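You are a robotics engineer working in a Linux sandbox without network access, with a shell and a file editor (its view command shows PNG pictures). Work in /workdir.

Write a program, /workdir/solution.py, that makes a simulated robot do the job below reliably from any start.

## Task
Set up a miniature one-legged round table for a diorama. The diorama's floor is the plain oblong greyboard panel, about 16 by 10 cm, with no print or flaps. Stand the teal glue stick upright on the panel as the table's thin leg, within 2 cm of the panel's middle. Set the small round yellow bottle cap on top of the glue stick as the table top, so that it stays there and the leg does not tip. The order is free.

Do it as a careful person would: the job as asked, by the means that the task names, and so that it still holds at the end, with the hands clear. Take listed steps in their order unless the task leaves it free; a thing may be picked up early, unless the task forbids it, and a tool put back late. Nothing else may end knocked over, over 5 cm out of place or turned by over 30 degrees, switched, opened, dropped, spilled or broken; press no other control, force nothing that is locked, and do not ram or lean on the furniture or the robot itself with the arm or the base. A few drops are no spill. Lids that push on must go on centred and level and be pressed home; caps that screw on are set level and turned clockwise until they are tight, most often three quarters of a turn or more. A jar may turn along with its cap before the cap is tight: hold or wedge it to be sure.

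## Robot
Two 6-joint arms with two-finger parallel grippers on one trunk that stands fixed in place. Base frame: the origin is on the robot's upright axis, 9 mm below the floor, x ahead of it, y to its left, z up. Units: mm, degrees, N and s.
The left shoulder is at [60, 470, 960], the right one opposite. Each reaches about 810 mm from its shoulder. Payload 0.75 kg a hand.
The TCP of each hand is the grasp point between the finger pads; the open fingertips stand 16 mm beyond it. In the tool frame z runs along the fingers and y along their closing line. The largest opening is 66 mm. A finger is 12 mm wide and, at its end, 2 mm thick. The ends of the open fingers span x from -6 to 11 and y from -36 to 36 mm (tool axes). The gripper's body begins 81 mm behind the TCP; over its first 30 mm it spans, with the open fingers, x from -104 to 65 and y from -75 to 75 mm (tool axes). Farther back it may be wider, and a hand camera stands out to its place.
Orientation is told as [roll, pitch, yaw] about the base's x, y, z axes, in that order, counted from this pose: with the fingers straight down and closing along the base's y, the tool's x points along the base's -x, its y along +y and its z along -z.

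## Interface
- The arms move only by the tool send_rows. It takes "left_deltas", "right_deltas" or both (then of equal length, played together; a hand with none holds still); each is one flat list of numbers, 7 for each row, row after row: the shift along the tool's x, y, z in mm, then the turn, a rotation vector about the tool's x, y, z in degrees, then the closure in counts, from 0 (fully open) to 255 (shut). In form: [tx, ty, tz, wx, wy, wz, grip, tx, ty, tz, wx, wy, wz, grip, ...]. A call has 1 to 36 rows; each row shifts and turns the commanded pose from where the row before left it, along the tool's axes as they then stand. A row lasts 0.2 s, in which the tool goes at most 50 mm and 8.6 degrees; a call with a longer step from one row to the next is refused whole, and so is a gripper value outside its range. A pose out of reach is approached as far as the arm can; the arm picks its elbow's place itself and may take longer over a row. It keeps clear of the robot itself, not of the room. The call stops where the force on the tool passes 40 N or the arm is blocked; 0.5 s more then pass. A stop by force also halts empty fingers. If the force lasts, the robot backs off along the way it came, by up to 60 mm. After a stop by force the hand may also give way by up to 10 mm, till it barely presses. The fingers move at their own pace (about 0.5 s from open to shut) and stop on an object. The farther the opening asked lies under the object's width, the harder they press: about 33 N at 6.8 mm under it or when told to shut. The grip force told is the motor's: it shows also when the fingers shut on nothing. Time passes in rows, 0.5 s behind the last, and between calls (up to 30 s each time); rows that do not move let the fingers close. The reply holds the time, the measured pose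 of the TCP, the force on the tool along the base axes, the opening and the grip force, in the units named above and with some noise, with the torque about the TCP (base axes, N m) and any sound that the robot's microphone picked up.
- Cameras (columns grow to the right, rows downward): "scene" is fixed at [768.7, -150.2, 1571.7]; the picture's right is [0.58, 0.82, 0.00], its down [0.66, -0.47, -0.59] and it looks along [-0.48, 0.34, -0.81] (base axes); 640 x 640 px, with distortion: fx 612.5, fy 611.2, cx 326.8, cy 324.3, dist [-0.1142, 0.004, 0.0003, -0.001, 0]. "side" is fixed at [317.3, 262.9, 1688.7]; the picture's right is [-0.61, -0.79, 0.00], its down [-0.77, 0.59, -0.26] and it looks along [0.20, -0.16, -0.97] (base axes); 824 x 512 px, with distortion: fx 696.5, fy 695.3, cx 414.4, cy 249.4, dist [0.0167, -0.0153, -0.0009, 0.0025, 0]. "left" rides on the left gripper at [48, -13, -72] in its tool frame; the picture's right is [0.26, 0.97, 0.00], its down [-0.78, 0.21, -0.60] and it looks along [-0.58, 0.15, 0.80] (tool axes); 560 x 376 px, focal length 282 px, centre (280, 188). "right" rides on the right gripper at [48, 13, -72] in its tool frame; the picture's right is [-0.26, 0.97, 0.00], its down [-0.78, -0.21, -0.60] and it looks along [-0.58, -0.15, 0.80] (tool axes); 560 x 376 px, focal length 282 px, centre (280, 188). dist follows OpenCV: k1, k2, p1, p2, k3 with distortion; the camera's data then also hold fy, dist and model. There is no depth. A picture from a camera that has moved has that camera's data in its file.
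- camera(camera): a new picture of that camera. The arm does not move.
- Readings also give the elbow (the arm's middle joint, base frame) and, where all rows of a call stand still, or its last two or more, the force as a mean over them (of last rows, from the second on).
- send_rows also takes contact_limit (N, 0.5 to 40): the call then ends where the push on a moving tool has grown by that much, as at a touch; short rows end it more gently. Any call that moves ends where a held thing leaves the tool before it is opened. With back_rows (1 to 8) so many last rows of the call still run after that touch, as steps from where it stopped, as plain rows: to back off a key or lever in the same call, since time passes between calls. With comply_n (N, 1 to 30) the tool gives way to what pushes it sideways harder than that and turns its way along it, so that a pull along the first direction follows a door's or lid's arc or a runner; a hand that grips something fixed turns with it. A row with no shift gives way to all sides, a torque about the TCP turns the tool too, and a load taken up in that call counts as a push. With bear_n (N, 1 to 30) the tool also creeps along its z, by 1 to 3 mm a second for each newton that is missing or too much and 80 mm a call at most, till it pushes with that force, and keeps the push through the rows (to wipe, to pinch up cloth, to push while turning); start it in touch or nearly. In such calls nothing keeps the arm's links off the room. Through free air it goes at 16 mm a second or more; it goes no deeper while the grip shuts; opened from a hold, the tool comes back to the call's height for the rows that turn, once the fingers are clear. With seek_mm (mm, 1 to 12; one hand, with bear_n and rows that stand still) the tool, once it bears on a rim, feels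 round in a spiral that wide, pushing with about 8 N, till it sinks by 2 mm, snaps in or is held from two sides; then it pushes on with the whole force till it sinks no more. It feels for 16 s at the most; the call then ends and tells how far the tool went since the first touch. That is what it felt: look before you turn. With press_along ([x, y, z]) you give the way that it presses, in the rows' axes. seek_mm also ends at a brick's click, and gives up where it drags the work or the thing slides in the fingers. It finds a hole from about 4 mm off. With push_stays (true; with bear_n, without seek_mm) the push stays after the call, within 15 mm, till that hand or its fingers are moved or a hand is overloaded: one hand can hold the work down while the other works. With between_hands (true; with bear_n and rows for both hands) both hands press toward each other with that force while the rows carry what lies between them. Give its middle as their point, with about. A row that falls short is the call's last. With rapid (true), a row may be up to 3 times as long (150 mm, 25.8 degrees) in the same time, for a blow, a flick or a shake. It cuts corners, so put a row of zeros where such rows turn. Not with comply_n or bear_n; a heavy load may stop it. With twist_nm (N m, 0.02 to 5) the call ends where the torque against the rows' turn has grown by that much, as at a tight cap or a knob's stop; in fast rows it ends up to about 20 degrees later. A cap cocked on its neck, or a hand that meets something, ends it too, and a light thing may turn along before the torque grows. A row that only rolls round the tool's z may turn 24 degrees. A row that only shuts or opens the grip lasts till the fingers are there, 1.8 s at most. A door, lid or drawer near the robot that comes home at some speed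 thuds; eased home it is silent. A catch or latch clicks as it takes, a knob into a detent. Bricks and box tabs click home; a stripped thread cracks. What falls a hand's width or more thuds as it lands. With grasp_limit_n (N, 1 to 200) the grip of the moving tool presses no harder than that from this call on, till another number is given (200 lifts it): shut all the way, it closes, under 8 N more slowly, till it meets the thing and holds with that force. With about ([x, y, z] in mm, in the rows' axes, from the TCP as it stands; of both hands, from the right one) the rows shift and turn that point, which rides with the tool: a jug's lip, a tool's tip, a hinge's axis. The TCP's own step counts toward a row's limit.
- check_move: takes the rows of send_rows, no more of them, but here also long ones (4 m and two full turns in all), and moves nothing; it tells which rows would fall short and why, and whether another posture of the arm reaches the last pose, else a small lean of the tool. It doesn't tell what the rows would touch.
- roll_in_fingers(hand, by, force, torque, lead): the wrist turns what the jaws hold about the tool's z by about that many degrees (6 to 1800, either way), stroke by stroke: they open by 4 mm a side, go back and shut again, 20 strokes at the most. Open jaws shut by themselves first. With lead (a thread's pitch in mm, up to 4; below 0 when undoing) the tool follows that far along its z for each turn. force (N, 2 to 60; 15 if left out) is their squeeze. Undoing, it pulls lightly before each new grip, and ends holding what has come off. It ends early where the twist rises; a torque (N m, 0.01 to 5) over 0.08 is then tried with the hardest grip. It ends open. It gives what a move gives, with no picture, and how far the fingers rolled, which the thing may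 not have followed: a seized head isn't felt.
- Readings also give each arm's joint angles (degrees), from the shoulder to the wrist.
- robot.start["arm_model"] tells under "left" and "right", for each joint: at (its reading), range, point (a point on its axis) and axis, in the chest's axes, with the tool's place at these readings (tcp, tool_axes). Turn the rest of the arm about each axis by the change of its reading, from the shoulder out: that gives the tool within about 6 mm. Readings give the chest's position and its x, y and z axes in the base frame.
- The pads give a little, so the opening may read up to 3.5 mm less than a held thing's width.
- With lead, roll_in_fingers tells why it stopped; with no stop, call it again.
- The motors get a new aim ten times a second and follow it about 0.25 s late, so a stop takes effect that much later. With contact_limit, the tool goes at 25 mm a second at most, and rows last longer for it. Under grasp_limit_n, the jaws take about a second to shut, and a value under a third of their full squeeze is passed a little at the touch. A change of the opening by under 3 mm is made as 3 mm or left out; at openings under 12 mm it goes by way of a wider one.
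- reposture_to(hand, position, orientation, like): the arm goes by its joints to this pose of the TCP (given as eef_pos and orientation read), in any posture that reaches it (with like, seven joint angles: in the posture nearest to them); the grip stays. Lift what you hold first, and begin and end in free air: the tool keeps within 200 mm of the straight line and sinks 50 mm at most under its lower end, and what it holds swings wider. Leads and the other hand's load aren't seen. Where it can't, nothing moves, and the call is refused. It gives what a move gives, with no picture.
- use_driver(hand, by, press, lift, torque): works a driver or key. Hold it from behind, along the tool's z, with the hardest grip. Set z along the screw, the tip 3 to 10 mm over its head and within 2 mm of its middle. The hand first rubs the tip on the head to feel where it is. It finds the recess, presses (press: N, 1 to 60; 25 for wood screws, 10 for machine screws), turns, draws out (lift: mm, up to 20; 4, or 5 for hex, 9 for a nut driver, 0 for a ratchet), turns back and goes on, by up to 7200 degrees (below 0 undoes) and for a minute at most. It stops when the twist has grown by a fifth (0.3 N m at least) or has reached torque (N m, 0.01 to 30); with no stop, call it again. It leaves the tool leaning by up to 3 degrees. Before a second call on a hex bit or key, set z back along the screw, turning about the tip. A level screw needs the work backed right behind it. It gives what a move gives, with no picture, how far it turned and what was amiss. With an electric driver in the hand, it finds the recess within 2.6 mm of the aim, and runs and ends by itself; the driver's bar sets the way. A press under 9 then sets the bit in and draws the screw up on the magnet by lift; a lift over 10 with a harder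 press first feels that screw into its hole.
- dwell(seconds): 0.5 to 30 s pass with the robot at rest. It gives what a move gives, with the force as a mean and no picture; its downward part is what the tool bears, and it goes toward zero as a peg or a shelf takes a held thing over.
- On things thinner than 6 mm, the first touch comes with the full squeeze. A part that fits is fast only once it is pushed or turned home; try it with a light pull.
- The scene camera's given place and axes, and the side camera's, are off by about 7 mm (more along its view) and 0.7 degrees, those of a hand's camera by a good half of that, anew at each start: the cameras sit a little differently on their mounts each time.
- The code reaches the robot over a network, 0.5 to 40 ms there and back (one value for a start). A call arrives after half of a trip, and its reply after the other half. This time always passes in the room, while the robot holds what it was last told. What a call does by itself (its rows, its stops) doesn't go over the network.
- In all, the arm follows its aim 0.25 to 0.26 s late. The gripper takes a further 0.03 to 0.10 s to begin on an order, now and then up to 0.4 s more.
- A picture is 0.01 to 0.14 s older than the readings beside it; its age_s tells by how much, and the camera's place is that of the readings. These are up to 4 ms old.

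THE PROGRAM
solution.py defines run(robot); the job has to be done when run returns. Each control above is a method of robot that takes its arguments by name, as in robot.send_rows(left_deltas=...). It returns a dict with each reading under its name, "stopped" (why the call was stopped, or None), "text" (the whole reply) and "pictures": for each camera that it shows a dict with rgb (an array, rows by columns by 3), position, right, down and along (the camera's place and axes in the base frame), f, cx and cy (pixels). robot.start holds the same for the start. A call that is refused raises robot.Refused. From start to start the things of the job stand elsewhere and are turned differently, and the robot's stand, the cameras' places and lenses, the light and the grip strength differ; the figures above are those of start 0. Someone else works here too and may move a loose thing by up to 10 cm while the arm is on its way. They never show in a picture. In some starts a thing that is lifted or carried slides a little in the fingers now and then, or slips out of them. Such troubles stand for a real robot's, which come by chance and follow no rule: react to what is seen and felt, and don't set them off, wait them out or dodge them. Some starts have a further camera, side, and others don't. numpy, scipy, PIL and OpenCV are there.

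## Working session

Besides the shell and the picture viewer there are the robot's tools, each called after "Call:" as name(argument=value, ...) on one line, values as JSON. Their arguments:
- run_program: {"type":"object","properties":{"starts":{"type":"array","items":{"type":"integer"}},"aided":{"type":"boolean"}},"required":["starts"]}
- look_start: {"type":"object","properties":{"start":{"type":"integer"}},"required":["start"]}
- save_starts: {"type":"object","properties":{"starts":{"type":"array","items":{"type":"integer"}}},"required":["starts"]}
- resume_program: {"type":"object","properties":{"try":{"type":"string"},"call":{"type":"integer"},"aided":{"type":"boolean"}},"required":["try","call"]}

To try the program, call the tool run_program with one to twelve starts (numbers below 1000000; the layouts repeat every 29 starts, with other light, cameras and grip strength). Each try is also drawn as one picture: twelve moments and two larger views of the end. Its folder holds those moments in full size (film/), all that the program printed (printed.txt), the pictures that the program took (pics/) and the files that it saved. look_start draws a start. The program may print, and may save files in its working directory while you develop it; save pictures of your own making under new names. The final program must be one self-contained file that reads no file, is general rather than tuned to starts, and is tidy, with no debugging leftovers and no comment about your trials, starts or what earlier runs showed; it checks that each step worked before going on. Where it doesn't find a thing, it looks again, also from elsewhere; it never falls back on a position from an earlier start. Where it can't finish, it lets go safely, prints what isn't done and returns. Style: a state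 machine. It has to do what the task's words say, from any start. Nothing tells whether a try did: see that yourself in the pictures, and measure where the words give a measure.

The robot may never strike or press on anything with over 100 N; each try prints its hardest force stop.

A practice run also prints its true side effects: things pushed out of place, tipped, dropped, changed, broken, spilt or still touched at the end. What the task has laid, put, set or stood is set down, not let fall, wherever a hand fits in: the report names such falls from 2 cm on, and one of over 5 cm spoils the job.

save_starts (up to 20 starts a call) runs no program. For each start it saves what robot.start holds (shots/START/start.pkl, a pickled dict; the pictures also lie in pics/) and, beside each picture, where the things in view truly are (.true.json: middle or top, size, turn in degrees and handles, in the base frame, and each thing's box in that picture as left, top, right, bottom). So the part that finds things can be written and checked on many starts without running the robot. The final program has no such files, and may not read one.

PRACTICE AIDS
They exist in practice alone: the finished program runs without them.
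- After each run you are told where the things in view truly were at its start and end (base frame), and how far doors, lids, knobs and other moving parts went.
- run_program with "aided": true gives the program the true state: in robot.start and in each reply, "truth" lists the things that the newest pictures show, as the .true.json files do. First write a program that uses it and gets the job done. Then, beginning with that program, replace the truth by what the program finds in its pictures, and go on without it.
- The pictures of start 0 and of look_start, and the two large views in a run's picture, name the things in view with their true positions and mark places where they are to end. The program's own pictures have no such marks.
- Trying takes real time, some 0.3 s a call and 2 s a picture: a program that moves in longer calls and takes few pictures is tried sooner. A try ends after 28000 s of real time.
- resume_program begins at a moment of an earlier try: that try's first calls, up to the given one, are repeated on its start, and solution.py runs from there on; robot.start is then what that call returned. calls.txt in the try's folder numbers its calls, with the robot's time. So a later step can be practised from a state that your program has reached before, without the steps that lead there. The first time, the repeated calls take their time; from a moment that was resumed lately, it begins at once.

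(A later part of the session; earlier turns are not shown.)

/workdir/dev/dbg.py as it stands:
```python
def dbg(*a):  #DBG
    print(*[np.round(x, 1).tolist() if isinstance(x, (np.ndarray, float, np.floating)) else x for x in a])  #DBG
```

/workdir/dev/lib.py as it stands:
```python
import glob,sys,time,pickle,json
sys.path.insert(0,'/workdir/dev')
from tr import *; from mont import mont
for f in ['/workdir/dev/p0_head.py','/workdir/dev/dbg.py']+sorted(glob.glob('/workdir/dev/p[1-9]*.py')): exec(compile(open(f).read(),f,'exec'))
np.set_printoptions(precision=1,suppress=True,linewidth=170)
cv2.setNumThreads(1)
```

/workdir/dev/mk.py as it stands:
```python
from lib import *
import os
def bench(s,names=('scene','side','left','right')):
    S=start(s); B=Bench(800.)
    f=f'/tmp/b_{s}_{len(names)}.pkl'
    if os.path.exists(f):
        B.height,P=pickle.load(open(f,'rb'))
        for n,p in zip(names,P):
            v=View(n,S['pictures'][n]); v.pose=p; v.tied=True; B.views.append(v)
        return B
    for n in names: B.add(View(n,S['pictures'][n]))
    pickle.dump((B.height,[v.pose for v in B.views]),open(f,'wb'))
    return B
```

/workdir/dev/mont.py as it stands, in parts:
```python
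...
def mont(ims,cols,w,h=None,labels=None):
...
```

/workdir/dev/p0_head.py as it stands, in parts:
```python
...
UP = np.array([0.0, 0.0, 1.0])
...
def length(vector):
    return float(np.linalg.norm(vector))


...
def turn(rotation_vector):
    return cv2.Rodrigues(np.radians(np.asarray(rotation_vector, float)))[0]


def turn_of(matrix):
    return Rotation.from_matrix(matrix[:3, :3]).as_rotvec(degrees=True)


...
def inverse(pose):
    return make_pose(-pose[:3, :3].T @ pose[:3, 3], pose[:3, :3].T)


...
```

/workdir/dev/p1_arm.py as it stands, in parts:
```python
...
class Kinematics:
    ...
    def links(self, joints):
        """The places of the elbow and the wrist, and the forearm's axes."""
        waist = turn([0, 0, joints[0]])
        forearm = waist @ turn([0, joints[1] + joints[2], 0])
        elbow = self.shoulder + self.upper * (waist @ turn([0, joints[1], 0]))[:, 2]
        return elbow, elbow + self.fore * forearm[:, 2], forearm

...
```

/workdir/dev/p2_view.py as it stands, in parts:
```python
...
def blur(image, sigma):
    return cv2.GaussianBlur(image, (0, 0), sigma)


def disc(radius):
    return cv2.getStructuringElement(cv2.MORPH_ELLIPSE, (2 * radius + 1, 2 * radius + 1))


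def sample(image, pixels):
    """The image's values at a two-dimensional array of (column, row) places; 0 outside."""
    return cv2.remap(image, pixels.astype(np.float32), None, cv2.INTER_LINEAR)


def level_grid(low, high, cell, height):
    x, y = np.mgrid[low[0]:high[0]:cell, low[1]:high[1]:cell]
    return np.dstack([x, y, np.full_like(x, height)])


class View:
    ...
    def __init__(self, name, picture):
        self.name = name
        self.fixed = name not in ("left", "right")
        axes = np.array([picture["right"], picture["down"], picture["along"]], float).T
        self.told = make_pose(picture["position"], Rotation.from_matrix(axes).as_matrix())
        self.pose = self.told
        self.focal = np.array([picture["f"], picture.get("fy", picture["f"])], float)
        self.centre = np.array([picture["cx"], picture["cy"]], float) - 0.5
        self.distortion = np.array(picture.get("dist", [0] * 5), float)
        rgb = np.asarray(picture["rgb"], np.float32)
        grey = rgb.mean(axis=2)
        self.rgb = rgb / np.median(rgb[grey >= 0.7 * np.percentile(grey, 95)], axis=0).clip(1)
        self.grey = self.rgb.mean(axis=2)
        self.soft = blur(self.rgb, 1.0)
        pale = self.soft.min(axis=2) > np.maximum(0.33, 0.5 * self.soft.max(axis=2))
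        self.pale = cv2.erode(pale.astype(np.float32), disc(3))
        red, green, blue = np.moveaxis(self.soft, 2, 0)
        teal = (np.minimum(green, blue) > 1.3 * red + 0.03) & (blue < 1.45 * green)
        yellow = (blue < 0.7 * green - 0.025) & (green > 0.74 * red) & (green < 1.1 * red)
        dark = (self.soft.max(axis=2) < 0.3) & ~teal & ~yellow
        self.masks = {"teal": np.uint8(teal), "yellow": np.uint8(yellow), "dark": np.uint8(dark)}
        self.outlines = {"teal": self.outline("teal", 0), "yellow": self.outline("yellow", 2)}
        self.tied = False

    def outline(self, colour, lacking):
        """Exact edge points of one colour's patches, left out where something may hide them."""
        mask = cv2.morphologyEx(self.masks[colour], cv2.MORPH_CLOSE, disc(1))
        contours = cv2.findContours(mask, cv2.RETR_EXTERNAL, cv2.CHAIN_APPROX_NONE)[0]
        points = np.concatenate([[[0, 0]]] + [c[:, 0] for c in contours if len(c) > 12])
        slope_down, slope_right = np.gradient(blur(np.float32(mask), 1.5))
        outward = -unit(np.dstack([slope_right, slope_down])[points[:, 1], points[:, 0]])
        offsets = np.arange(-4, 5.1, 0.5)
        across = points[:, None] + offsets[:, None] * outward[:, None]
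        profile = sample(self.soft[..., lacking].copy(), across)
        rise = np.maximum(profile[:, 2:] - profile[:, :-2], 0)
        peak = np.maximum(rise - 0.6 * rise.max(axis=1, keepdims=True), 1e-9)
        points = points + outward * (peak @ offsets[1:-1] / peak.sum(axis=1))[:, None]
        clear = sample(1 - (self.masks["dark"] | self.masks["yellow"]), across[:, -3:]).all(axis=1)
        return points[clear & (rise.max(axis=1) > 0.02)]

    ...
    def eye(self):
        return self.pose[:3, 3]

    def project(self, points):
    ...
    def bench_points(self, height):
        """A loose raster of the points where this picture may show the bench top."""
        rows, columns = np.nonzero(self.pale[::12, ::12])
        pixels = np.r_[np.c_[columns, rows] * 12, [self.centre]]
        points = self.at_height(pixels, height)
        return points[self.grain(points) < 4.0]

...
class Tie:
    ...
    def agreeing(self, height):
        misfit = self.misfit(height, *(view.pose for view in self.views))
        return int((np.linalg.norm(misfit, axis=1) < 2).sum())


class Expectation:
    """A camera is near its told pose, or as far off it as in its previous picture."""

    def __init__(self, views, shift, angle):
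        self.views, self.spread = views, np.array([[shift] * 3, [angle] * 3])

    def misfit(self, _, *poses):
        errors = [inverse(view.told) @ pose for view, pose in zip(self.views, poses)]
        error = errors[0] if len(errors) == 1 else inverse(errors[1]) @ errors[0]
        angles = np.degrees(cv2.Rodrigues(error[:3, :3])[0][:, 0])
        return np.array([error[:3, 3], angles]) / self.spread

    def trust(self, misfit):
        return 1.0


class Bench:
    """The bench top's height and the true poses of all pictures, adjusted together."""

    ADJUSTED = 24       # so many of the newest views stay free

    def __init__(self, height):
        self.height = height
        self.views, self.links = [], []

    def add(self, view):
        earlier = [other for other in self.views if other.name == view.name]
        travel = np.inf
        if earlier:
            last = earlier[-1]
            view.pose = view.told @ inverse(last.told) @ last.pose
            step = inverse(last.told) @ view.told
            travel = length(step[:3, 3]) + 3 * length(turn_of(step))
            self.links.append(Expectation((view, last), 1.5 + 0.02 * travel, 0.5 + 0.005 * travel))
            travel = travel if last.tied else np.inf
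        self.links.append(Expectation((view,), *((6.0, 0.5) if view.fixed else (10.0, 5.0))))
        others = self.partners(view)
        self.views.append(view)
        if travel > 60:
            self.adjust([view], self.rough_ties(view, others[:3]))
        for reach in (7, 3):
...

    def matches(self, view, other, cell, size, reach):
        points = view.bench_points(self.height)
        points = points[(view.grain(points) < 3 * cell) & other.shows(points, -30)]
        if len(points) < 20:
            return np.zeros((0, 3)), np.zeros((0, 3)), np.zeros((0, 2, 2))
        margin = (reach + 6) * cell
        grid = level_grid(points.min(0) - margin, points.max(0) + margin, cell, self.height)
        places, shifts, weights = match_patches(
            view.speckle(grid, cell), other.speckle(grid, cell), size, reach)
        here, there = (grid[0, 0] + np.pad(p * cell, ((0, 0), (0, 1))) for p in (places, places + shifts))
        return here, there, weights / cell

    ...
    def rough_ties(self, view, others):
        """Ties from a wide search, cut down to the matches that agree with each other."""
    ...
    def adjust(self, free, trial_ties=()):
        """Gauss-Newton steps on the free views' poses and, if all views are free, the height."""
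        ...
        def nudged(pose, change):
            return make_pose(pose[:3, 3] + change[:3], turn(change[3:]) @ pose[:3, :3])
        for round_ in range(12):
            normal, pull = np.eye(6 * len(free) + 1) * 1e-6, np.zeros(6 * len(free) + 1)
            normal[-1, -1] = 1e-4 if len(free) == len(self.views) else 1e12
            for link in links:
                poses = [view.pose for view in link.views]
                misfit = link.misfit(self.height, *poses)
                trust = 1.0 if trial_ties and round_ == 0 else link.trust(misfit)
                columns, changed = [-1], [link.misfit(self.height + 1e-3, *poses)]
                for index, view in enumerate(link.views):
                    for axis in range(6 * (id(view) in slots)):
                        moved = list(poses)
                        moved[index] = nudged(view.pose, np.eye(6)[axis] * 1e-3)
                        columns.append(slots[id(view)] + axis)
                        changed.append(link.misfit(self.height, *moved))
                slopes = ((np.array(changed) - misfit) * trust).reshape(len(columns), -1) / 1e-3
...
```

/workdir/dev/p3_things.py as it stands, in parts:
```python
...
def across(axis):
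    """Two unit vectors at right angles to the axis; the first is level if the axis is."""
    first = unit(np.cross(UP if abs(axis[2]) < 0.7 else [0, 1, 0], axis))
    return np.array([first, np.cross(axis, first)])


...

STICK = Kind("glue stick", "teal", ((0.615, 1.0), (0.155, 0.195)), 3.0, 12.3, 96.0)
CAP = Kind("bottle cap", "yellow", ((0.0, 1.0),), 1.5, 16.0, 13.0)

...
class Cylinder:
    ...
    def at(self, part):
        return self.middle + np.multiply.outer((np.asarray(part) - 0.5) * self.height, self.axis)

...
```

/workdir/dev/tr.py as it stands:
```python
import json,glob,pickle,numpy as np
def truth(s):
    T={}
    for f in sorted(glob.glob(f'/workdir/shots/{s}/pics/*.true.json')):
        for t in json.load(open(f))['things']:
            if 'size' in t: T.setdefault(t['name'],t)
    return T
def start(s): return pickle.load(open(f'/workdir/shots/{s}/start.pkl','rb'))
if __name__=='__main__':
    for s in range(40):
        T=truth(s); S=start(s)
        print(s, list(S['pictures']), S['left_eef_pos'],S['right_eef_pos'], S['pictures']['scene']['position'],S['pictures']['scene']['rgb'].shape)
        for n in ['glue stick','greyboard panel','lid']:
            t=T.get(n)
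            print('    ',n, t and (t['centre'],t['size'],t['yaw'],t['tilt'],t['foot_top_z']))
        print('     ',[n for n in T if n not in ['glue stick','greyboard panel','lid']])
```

```bash
cd /workdir; python3 - <<'E'
s=open('dev/p2_view.py').read()
a=s.index('class Expectation'); b=s.index('    def matches(self')
s=s[:a]+'''class Expectation:
    """A camera's expected pose: in the base frame, or else as seen from a second view."""

    def __init__(self, views, pose, shift, angle):
        self.views, self.undo = views, inverse(pose)
        self.spread = np.array([[shift] * 3, [angle] * 3])

    def misfit(self, _, pose, origin=np.eye(4)):
        error = self.undo @ inverse(origin) @ pose
        angles = np.degrees(cv2.Rodrigues(error[:3, :3])[0][:, 0])
        return np.array([error[:3, 3], angles]) / self.spread

    def trust(self, _):
        return 1.0


class Bench:
    """The bench top's height and the true poses of all pictures, adjusted together."""

    ADJUSTED = 20       # so many of the newest views stay free

    def __init__(self, height):
        self.height = height
        self.views, self.links = [], []

    def last_view(self, name):
        return next((view for view in reversed(self.views) if view.name == name), None)

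    def add(self, view, step=np.eye(4)):
        """Find a view's true pose; step is its camera's move since its last picture."""
        last, travel = self.last_view(view.name), length(step[:3, 3]) + 3 * length(turn_of(step))
        if last is None:
            spread = (5.0, 0.45) if view.fixed else (7.0, 3.0)
            self.links.append(Expectation((view,), view.told, *spread))
        else:
            spread = (0.02, 0.002) if view.fixed else (0.4 + 0.012 * travel, 0.1 + 0.002 * travel)
            self.links.append(Expectation((view, last), step, *spread))
            view.pose = last.pose @ step
        known = last is not None and last.tied
        others = [] if known and view.fixed else self.partners(view)
        self.views.append(view)
        if others:
            self.register(view, others, widely=not known or travel > 60)
        view.tied = view.tied or (known and travel < 150)
        return view

    def register(self, view, others, widely):
        free = self.views[-self.ADJUSTED:]
        before = self.height, [other.pose for other in free]
        if widely:
            self.adjust([view], self.rough_ties(view, others[:3]))
        for reach, adjusted in ((7, [view]), (3, free)):
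            ties = list(filter(None, (self.tie(view, other, reach) for other in others)))
            self.adjust(adjusted, ties)
        good = [tie for tie in ties if tie.agreeing(self.height) >= max(8, 0.5 * len(tie.rays))]
        view.info = [(self.views.index(t.views[1]), t.agreeing(self.height), len(t.rays)) for t in ties]  #DBG
        self.links += good
        for tie in good:
            tie.views[0].tied = tie.views[1].tied = True
        if not good:
            self.height = before[0]
            for other, pose in zip(free, before[1]):
                other.pose = pose
        elif len(good) < len(ties):
            self.adjust(free)

    def partners(self, view):
        """The earlier views that show this view's part of the bench best, from different places."""
        points = view.bench_points(self.height)
        if len(points) < 20:
            return []

        def worth(other):
            seen = sample(other.pale, other.project(points[None]))[0]
            return float(np.mean(seen / np.maximum(other.grain(points), 0.8 + view.grain(points) / 2)))
        others = [other for other in self.views if not (view.fixed and other.name == view.name)]
        chosen = []
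        for other in sorted([o for o in others if o.tied] or others, key=worth, reverse=True):
            if all(length(other.eye - taken.eye) > 45 for taken in chosen):
                chosen.append(other)
        if chosen and not chosen[0].tied:
            return chosen[:1]
        return chosen[:3] + [other for other in chosen[3:] if other.fixed][:1]

'''+s[b:]
s=s.replace('''        clear = sample(1 - (self.masks["dark"] | self.masks["yellow"]), across[:, -3:]).all(axis=1)''','''        hiding = self.masks["yellow"] if self.fixed else self.masks["yellow"] | self.masks["dark"]
        clear = sample(1 - hiding, across[:, -3:]).all(axis=1)''')
s=s.replace("        self.tied = False\n","        self.tied = False\n        self.info = []  #DBG\n")
s=s.replace("trust = 1.0 if trial_ties and round_ == 0 else link.trust(misfit)","trust = 1.0 if len(free) == 1 and round_ == 0 else link.trust(misfit)")
s=s.replace("across = points[:, None]","lines = points[:, None]").replace("copy(), across)","copy(), lines)").replace("hiding, across[","hiding, lines[")
open('dev/p2_view.py','w').write(s)
s=open('dev/p3_things.py').read()
s=s.replace("((0.615, 1.0), (0.155, 0.195))","((0.62, 1.0), (0.175, 0.205))").replace("1.5, 16.0, 13.0)","1.5, 15.6, 12.5)")
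s='\n'.join(l for l in s.split('\n') if 'cands' not in l)
open('dev/p3_things.py','w').write(s)
E
cat > dev/p4_panel.py <<'E'
# ------------------------------------------------------------------ the panel and the clutter

WORK_LOW, WORK_HIGH = np.array([220.0, -560.0]), np.array([860.0, 560.0])


@dataclass(frozen=True)
class Panel:
    middle: np.ndarray
    yaw: float
    half: np.ndarray
    merit: float

    THICKNESS = 2.0

    def covers(self, point, margin=0.0):
        offset = (point - self.middle) @ turn([0, 0, self.yaw])
        return bool((np.abs(offset[:2]) < self.half + margin).all())


def surface_maps(views, grid, cell):
    """Roughness, colour slopes (2 x 3) and coverage of the bench top, fused over the views."""
    total, weights = 0.0, 1e-6
    for view in views:
        pixels, grain = view.project(grid), view.grain(grid)
        masks = view.masks
        plain = cv2.erode(1 - (masks["dark"] | masks["teal"] | masks["yellow"]), disc(3))
        valid = np.float32(sample(plain, pixels) * (grain < 4))[..., None]
        colour = np.log(sample(blur(view.rgb, 0.6), pixels) + 0.05) * valid
        fine, wide = (blur(colour, s) / (blur(valid, s)[..., None] + 1e-6) for s in (0.8, 2.5))
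        weight = np.float32(cv2.erode(valid, disc(1)) / np.maximum(grain, 1.2) ** 2)[..., None]
        total = total + weight * np.dstack([(fine - wide).mean(axis=2), *np.gradient(fine, cell, axis=(0, 1))])
        weights = weights + weight
    maps = total / weights
    return np.dstack([np.minimum(np.abs(maps[..., 0]), 0.02), np.tanh(maps[..., 1:] / 0.01), weights > 0.01])


def best_oblong(maps, cell, yaw):
    """The best smooth oblong at this yaw with straight edges and a rough surround."""
    half_long, half_wide = round(80 / cell), round(47 / cell)
    to_map = turn([0, 0, yaw])[:2, :2]
    corners = np.array(list(itertools.product(*((0, n) for n in maps.shape[:2])))) @ to_map
    places = level_grid(corners.min(axis=0), corners.max(axis=0), 1.0, 0)[..., :2] @ to_map.T
    rough, seen = (sample(maps[..., index].copy(), places[..., ::-1]) for index in (0, 7))
    slopes = [sample(maps[..., first:first + 3].copy(), places[..., ::-1]) for first in (1, 4)]

    def mean(image, rows, columns):
        return cv2.blur(image, (2 * columns + 1, 2 * rows + 1))

    def roughness(rows, columns):
        return np.log((mean(rough, rows, columns) + 3e-4) / (mean(seen, rows, columns) + 0.05))

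    lines, edges, surrounds = [], [], []
    for axis, half, span in ((0, half_long, half_wide - 3), (1, half_wide, half_long - 3)):
        slope = slopes[0] * np.float32(to_map[0, axis]) + slopes[1] * np.float32(to_map[1, axis])
        lines.append(np.linalg.norm(mean(slope, *np.roll([0, span], axis)), axis=2))
        edge = np.log(ndimage.maximum_filter1d(lines[axis], 5, axis).clip(0.15, 0.9))
        band = roughness(*np.roll([4, span - 4], axis))
        edges += [np.roll(edge, sign * half, axis) for sign in (1, -1)]
        surrounds += [np.roll(band, sign * (half + 8), axis) for sign in (1, -1)]
    crease = ndimage.maximum_filter1d(lines[0], 2 * half_long - 13, 0)
    merit = (np.mean(edges, axis=0) - 0.5 * np.log(crease.clip(0.15, 0.9))
             + np.minimum(surrounds, np.log(0.007)).mean(axis=0) - roughness(half_long - 5, half_wide - 5))
    merit[mean(seen, half_long, half_wide) < 0.6] = -9
    best = np.array(np.unravel_index(merit.argmax(), merit.shape))
    sides = []
    for line, middle, half in ((lines[0][:, best[1]], best[0], half_long), (lines[1][best[0]], best[1], half_wide)):
        nearby = middle + np.array([[-half], [half]]) + np.arange(-3, 4)
        sides.append(nearby[[0, 1], line.take(nearby, mode="clip").argmax(axis=1)])
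    return float(merit.max()), yaw, to_map @ np.mean(sides, axis=1) * cell, np.diff(sides)[:, 0] * cell / 2


def find_panel(views, level, low=WORK_LOW, high=WORK_HIGH):
    """The plain oblong panel between two corners of the bench, or None."""
    cell = 2.0
    grid = level_grid(low, high, cell, level + Panel.THICKNESS / 2)
    maps = np.float32(surface_maps(views, grid, cell))
    if HIDE is not None: maps[np.linalg.norm(grid[..., :2] - HIDE[:2], axis=2) < 60] = 0  #DBG

    def best_of(yaws):
        return max((best_oblong(maps, cell, yaw) for yaw in yaws), key=lambda result: result[0])
    yaw = best_of(range(0, 180, 3))[1]
    merit, yaw, middle, half = best_of(yaw + np.arange(-2, 3))
    dbg('  panel', low + middle, yaw, half * 2, 'merit %.2f' % merit)  #DBG
    return Panel(np.r_[low + middle, level + Panel.THICKNESS], yaw, half, merit) if merit > MIN_MERIT else None


HIDE = None  #DBG
MIN_MERIT = -9  #DBG


class Clutter:
    """How high things stand on the bench: the space that no view sees through to bare bench."""

    CELL = 6.0
    LOW, HIGH = np.array([150.0, -800.0]), np.array([950.0, 800.0])

    def __init__(self, views, level):
        self.level = level
        self.grid = level_grid(self.LOW, self.HIGH, self.CELL, level)
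        verdicts = [(view, *self.verdict(view)) for view in views]
        bare = sum(sample(flat, view.project(self.grid)) for view, flat, _ in verdicts) >= 2
        on_bench = np.zeros(bare.shape, np.uint8)
        if bare.any():
            cv2.fillConvexPoly(on_bench, cv2.convexHull(cv2.findNonZero(np.uint8(bare))), 1)
        solid = cv2.dilate(on_bench, disc(3)) > 0
        self.heights = np.zeros(bare.shape)
        for height in range(20, 260, 10):
            through = blocked = 0
            for view, flat, thing in verdicts:
                pixels = view.project(self.grid + UP * height)
                through, blocked = through + sample(flat, pixels), blocked + sample(thing, pixels)
            solid &= (through == 0) & (blocked >= 2)
            self.heights[solid] = height + 5
        self.heights[self.heights < 40] = 0

    @staticmethod
    def verdict(view):
        """Masks of the pixels that show a flat pale surface, and of those that show a thing."""
        shade = np.log(view.soft + 0.05)
        tinted = np.ptp(shade - np.median(shade[view.pale > 0], axis=0), axis=2) > 0.22
        dark = cv2.dilate(view.masks["dark"], disc(3)) > 0
        stepped = cv2.morphologyEx(shade.mean(axis=2), cv2.MORPH_GRADIENT, disc(2)) > 0.13
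        thing = np.uint8((tinted | stepped | (view.grey < 0.5)) & ~dark)
        thing = cv2.morphologyEx(thing, cv2.MORPH_CLOSE, disc(8))
        return cv2.erode(np.uint8((thing == 0) & ~dark), disc(1)), thing

    def top_near(self, radius, without=(), extra=()):
        """A map of the highest top within the radius, less some things and plus others."""
        heights = self.heights.copy()
        for body in (*without, *extra):
            for point in body.at([0.1, 0.5, 0.9]):
                heights[np.linalg.norm((self.grid - point)[..., :2], axis=2) < body.radius + 20] = 0
        for body in extra:
            for point in body.at([0.1, 0.5, 0.9]):
                near = np.linalg.norm((self.grid - point)[..., :2], axis=2) < body.radius
                heights[near] = 2 * body.middle[2] - body.lowest - self.level
        return self.level + cv2.dilate(heights, disc(round(radius / self.CELL)))


E
cat > dev/pan.py <<'E'
from mk import *
import lib
lib.dbg=lambda *a:0
for s in map(int,sys.argv[2:]):
    B=bench(s,('scene','left','right','side')[:int(sys.argv[1])]); T=truth(s)['greyboard panel']; t=time.time()
    V=[v for v in B.views if v.tied]
    lib.HIDE=None; p=find_panel(V,B.height); t=time.time()-t
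    lib.HIDE=np.array(T['centre']); q=find_panel(V,B.height)
    print(s,len(V),(p.middle-T['centre'])[:2],(p.yaw-T['yaw']+90)%180-90,p.half*2,'%.2f  other %.2f'%(p.merit,q.merit),'%.1fs'%t)
E
sed -i 's/v.pose=p; v.tied=True/v.pose,v.tied=p/; s/\[v.pose for v in B.views\]/[(v.pose,v.tied) for v in B.views]/' dev/mk.py; rm /tmp/b_*.pkl
export OMP_NUM_THREADS=1; python3 dev/pan.py 3 $(seq 0 14) > /tmp/a & python3 dev/pan.py 3 $(seq 15 28) >/tmp/b; wait; cat /tmp/a /tmp/b
```

```text
0 3 [-1202.6  -579.9] 7.0 [158.  86.] 1.22  other 0.46 3.0s
1 3 [-599.3  166.9] -2.0 [166.  94.] 0.94  other 0.47 2.8s
2 3 [-377.5  311.5] 3.0 [164.  98.] 0.99  other 0.68 2.8s
3 3 [-322.1   37.6] 22.0 [164. 104.] 1.03  other 1.03 2.8s
4 3 [-609.3  142.6] -1.0 [154.  86.] 0.97  other 0.28 2.9s
5 3 [-409.6  301.3] 3.0 [166.  90.] 0.97  other 0.38 3.1s
6 3 [-1142.4  -805.6] 1.0 [154.  84.] 1.03  other 0.48 3.3s
7 3 [ -661.7 -1122.8] 1.0 [158.  88.] 1.16  other 0.71 2.9s
8 3 [-135.3  261.8] 2.0 [156.  88.] 0.90  other 0.50 3.0s
9 3 [ -965.  -1015.4] 3.0 [164.  98.] 1.12  other 0.73 2.9s
10 3 [ -717.4 -1118.4] -6.0 [160. 100.] 1.11  other 0.42 2.9s
11 3 [ 1.2 32.8] 5.0 [168. 100.] 1.27  other 0.62 2.9s
12 3 [-317.6  316.4] 0.0 [160.  90.] 1.12  other 0.75 3.0s
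13 3 [-135.1  258.6] 0.0 [166.  94.] 1.27  other 0.71 3.1s
14 3 [-605.8  150.5] 9.0 [162.  98.] 1.22  other 0.68 3.0s
15 3 [ -975.6 -1011.3] 1.0 [160.  90.] 1.31  other 1.13 2.7s
16 3 [-541.1  227.8] 4.0 [162.  98.] 1.66  other 0.88 2.9s
17 3 [-699.7   -5.8] 2.0 [156.  92.] 1.16  other 0.48 2.9s
18 3 [ -919.2 -1043. ] 1.0 [164.  92.] 1.54  other 0.94 2.8s
19 3 [-904.5  -63.5] -3.0 [166.  98.] 1.50  other 0.62 2.9s
20 3 [-1051.5  -182.6] 1.0 [164.  90.] 1.32  other 0.68 3.1s
21 3 [-648.1   10.1] -5.0 [164.  94.] 1.06  other 0.44 2.8s
22 3 [-102.6  229.4] -1.0 [162.  90.] 0.95  other 0.79 2.9s
23 3 [-642.   -3.] 2.0 [158.  92.] 1.31  other 0.33 2.9s
24 3 [ 3.9 51.4] 0.0 [168.  94.] 1.52  other 1.18 2.9s
25 3 [ -756.8 -1112.3] -1.0 [160.  92.] 1.31  other 0.81 2.8s
26 3 [-629.2   88.5] 2.0 [160.  86.] 1.23  other 0.44 2.8s
27 3 [-1181.6  -442.1] 4.0 [158.  88.] 1.29  other 0.57 2.9s
28 3 [-376.6  313.6] 0.0 [164.  94.] 1.37  other 1.09 2.9s
```

```bash
cd /workdir; python3 - <<'E'
s=open('dev/p4_panel.py').read()
s=s.replace("    return float(merit.max()), yaw, to_map @ np.mean(sides, axis=1) * cell, np.diff(sides)[:, 0] * cell / 2","    middle = to_map @ (corners.min(axis=0) + np.mean(sides, axis=1))\n    return float(merit.max()), yaw, middle * cell, np.diff(sides)[:, 0] * cell / 2")
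open('dev/p4_panel.py','w').write(s)
E
cat > /tmp/d.py <<'E'
import sys; sys.path.insert(0,'/workdir/dev')
from mk import *
ims=[]
for s in (3,4,22,24):
    B=bench(s,('scene','left','right'))
    m=surface_maps(B.views,level_grid(WORK_LOW,WORK_HIGH,2.,B.height+1),2.)
    ims.append(cv2.cvtColor(np.uint8(m[...,0]/.02*255),8))
    ims.append(cv2.cvtColor(np.uint8(np.clip(np.linalg.norm(m[...,1:7],axis=2),0,1)*255),8))
    c=Clutter(B.views,B.height); im=cv2.applyColorMap(np.uint8(c.heights),cv2.COLORMAP_JET)
    for n,t in truth(s).items():
        p=((np.array(t['centre'][:2])-c.LOW)/c.CELL).astype(int); cv2.circle(im,(int(p[1]),int(p[0])),0,(255,255,255))
    ims.append(im)
cv2.imwrite('v/a.png',mont(ims,3,540,280))
E
export OMP_NUM_THREADS=1; python3 /tmp/d.py
```

```text
(no output)
```

View /workdir/v/a.png

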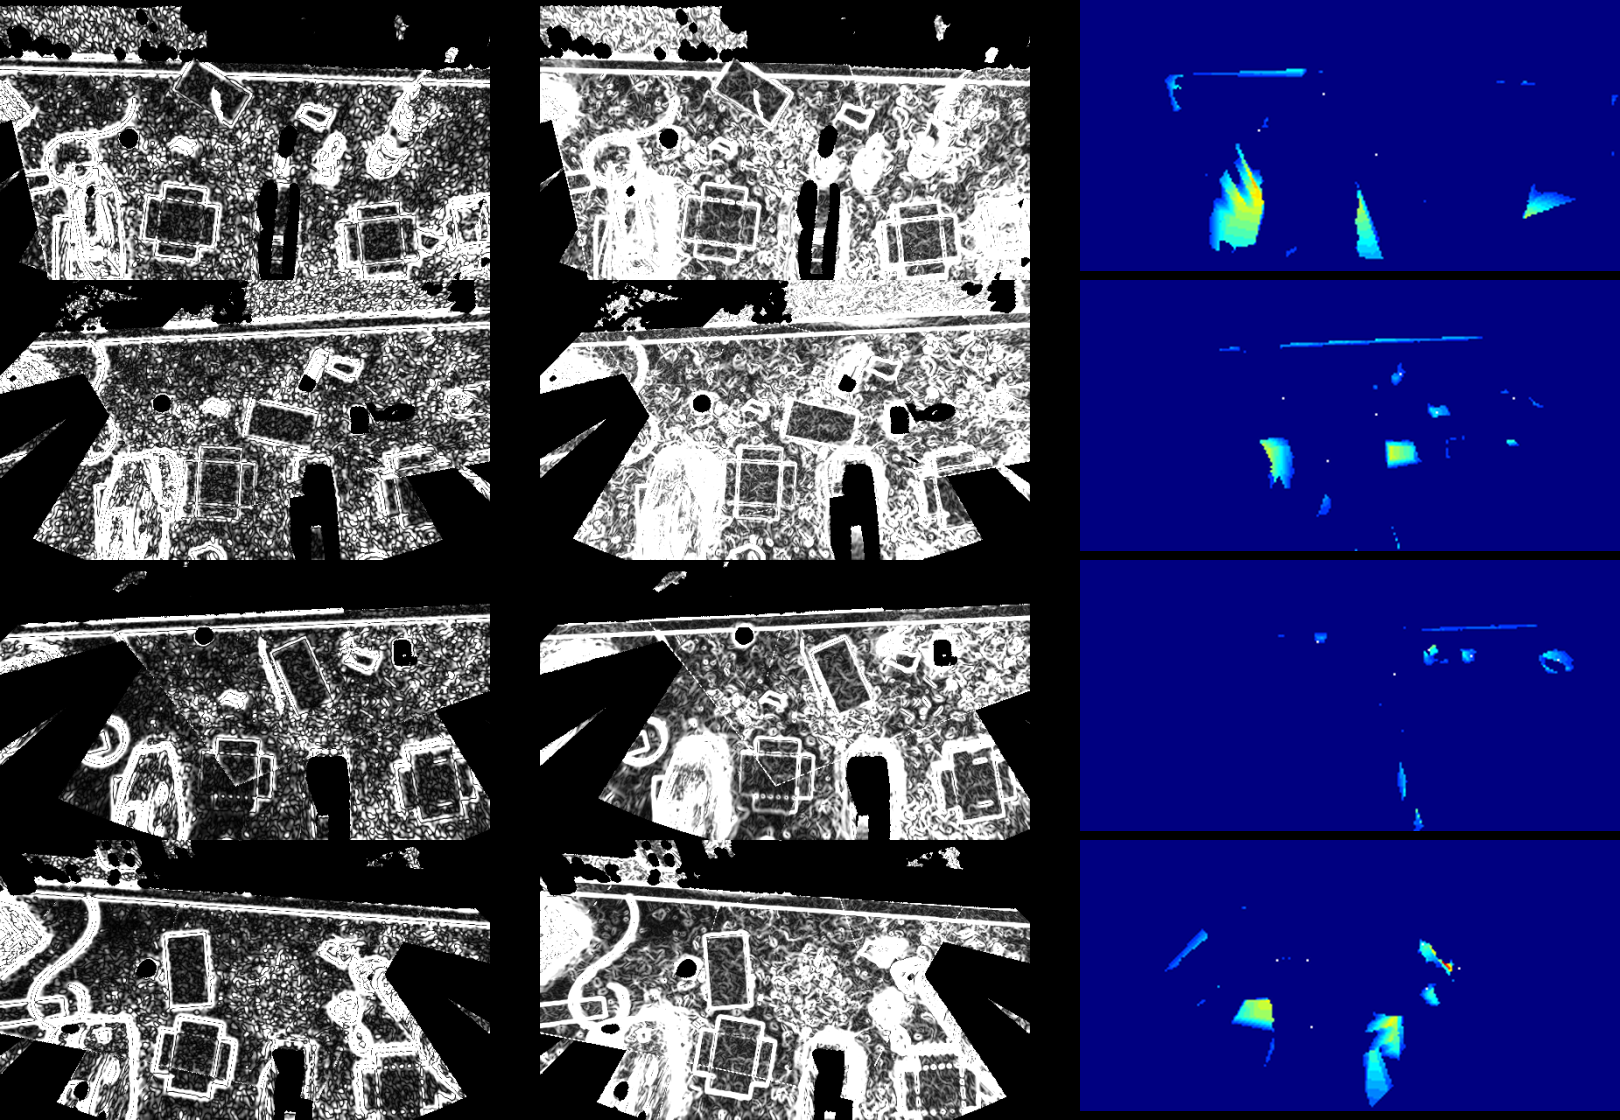

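```bash
cd /workdir && ls -la . dev runs | head -100
```

```text
.:
total 48
drwxr-xr-x  8 agent agent 4096 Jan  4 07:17 .
drwxr-xr-x 22 root  root  4096 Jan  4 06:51 ..
drwxr-xr-x  2 agent agent 4096 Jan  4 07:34 dev
drwxr-xr-x  2 agent agent 4096 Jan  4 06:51 pics
drwxr-xr-x  7 agent agent 4096 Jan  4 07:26 runs
drwxr-xr-x 42 agent agent 4096 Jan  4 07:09 shots
-rw-r--r--  1 agent agent 9983 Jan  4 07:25 solution.py
drwxr-xr-x  3 agent agent 4096 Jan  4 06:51 start0
drwxr-xr-x  2 agent agent 4096 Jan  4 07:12 v

dev:
total 124
drwxr-xr-x 2 agent agent  4096 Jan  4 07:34 .
drwxr-xr-x 8 agent agent  4096 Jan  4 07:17 ..
-rw-r--r-- 1 agent agent  1871 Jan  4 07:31 cal.py
-rw-r--r-- 1 agent agent  1367 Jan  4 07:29 col.py
-rw-r--r-- 1 agent agent  1165 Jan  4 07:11 crops.py
-rw-r--r-- 1 agent agent   132 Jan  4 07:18 dbg.py
-rw-r--r-- 1 agent agent   587 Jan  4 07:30 det.py
-rw-r--r-- 1 agent agent   788 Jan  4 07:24 fr.py
-rw-r--r-- 1 agent agent  1006 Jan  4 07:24 fr2.py
-rw-r--r-- 1 agent agent   922 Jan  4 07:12 kin.py
-rw-r--r-- 1 agent agent   333 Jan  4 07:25 lib.py
-rw-r--r-- 1 agent agent   484 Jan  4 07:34 mk.py
-rw-r--r-- 1 agent agent   720 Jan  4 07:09 mont.py
-rw-r--r-- 1 agent agent   999 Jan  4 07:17 o1.py
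-rw-r--r-- 1 agent agent  2683 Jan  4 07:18 p0_head.py
-rw-r--r-- 1 agent agent  5990 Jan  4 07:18 p1_arm.py
-rw-r--r-- 1 agent agent 16724 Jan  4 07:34 p2_view.py
-rw-r--r-- 1 agent agent  8205 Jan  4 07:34 p3_things.py
-rw-r--r-- 1 agent agent  7074 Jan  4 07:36 p4_panel.py
-rw-r--r-- 1 agent agent   481 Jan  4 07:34 pan.py
-rw-r--r-- 1 agent agent   482 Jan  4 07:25 reg1.py
-rw-r--r-- 1 agent agent   708 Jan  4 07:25 reg2.py
-rw-r--r-- 1 agent agent   813 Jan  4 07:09 tr.py

runs:
total 28
drwxr-xr-x 7 agent agent 4096 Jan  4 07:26 .
drwxr-xr-x 8 agent agent 4096 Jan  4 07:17 ..
drwxr-xr-x 4 agent agent 4096 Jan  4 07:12 003_start4
drwxr-xr-x 4 agent agent 4096 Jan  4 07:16 004_start5
drwxr-xr-x 4 agent agent 4096 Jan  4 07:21 005_start21
drwxr-xr-x 4 agent agent 4096 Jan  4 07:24 006_start23
drwxr-xr-x 4 agent agent 4096 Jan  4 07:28 007_start36
```

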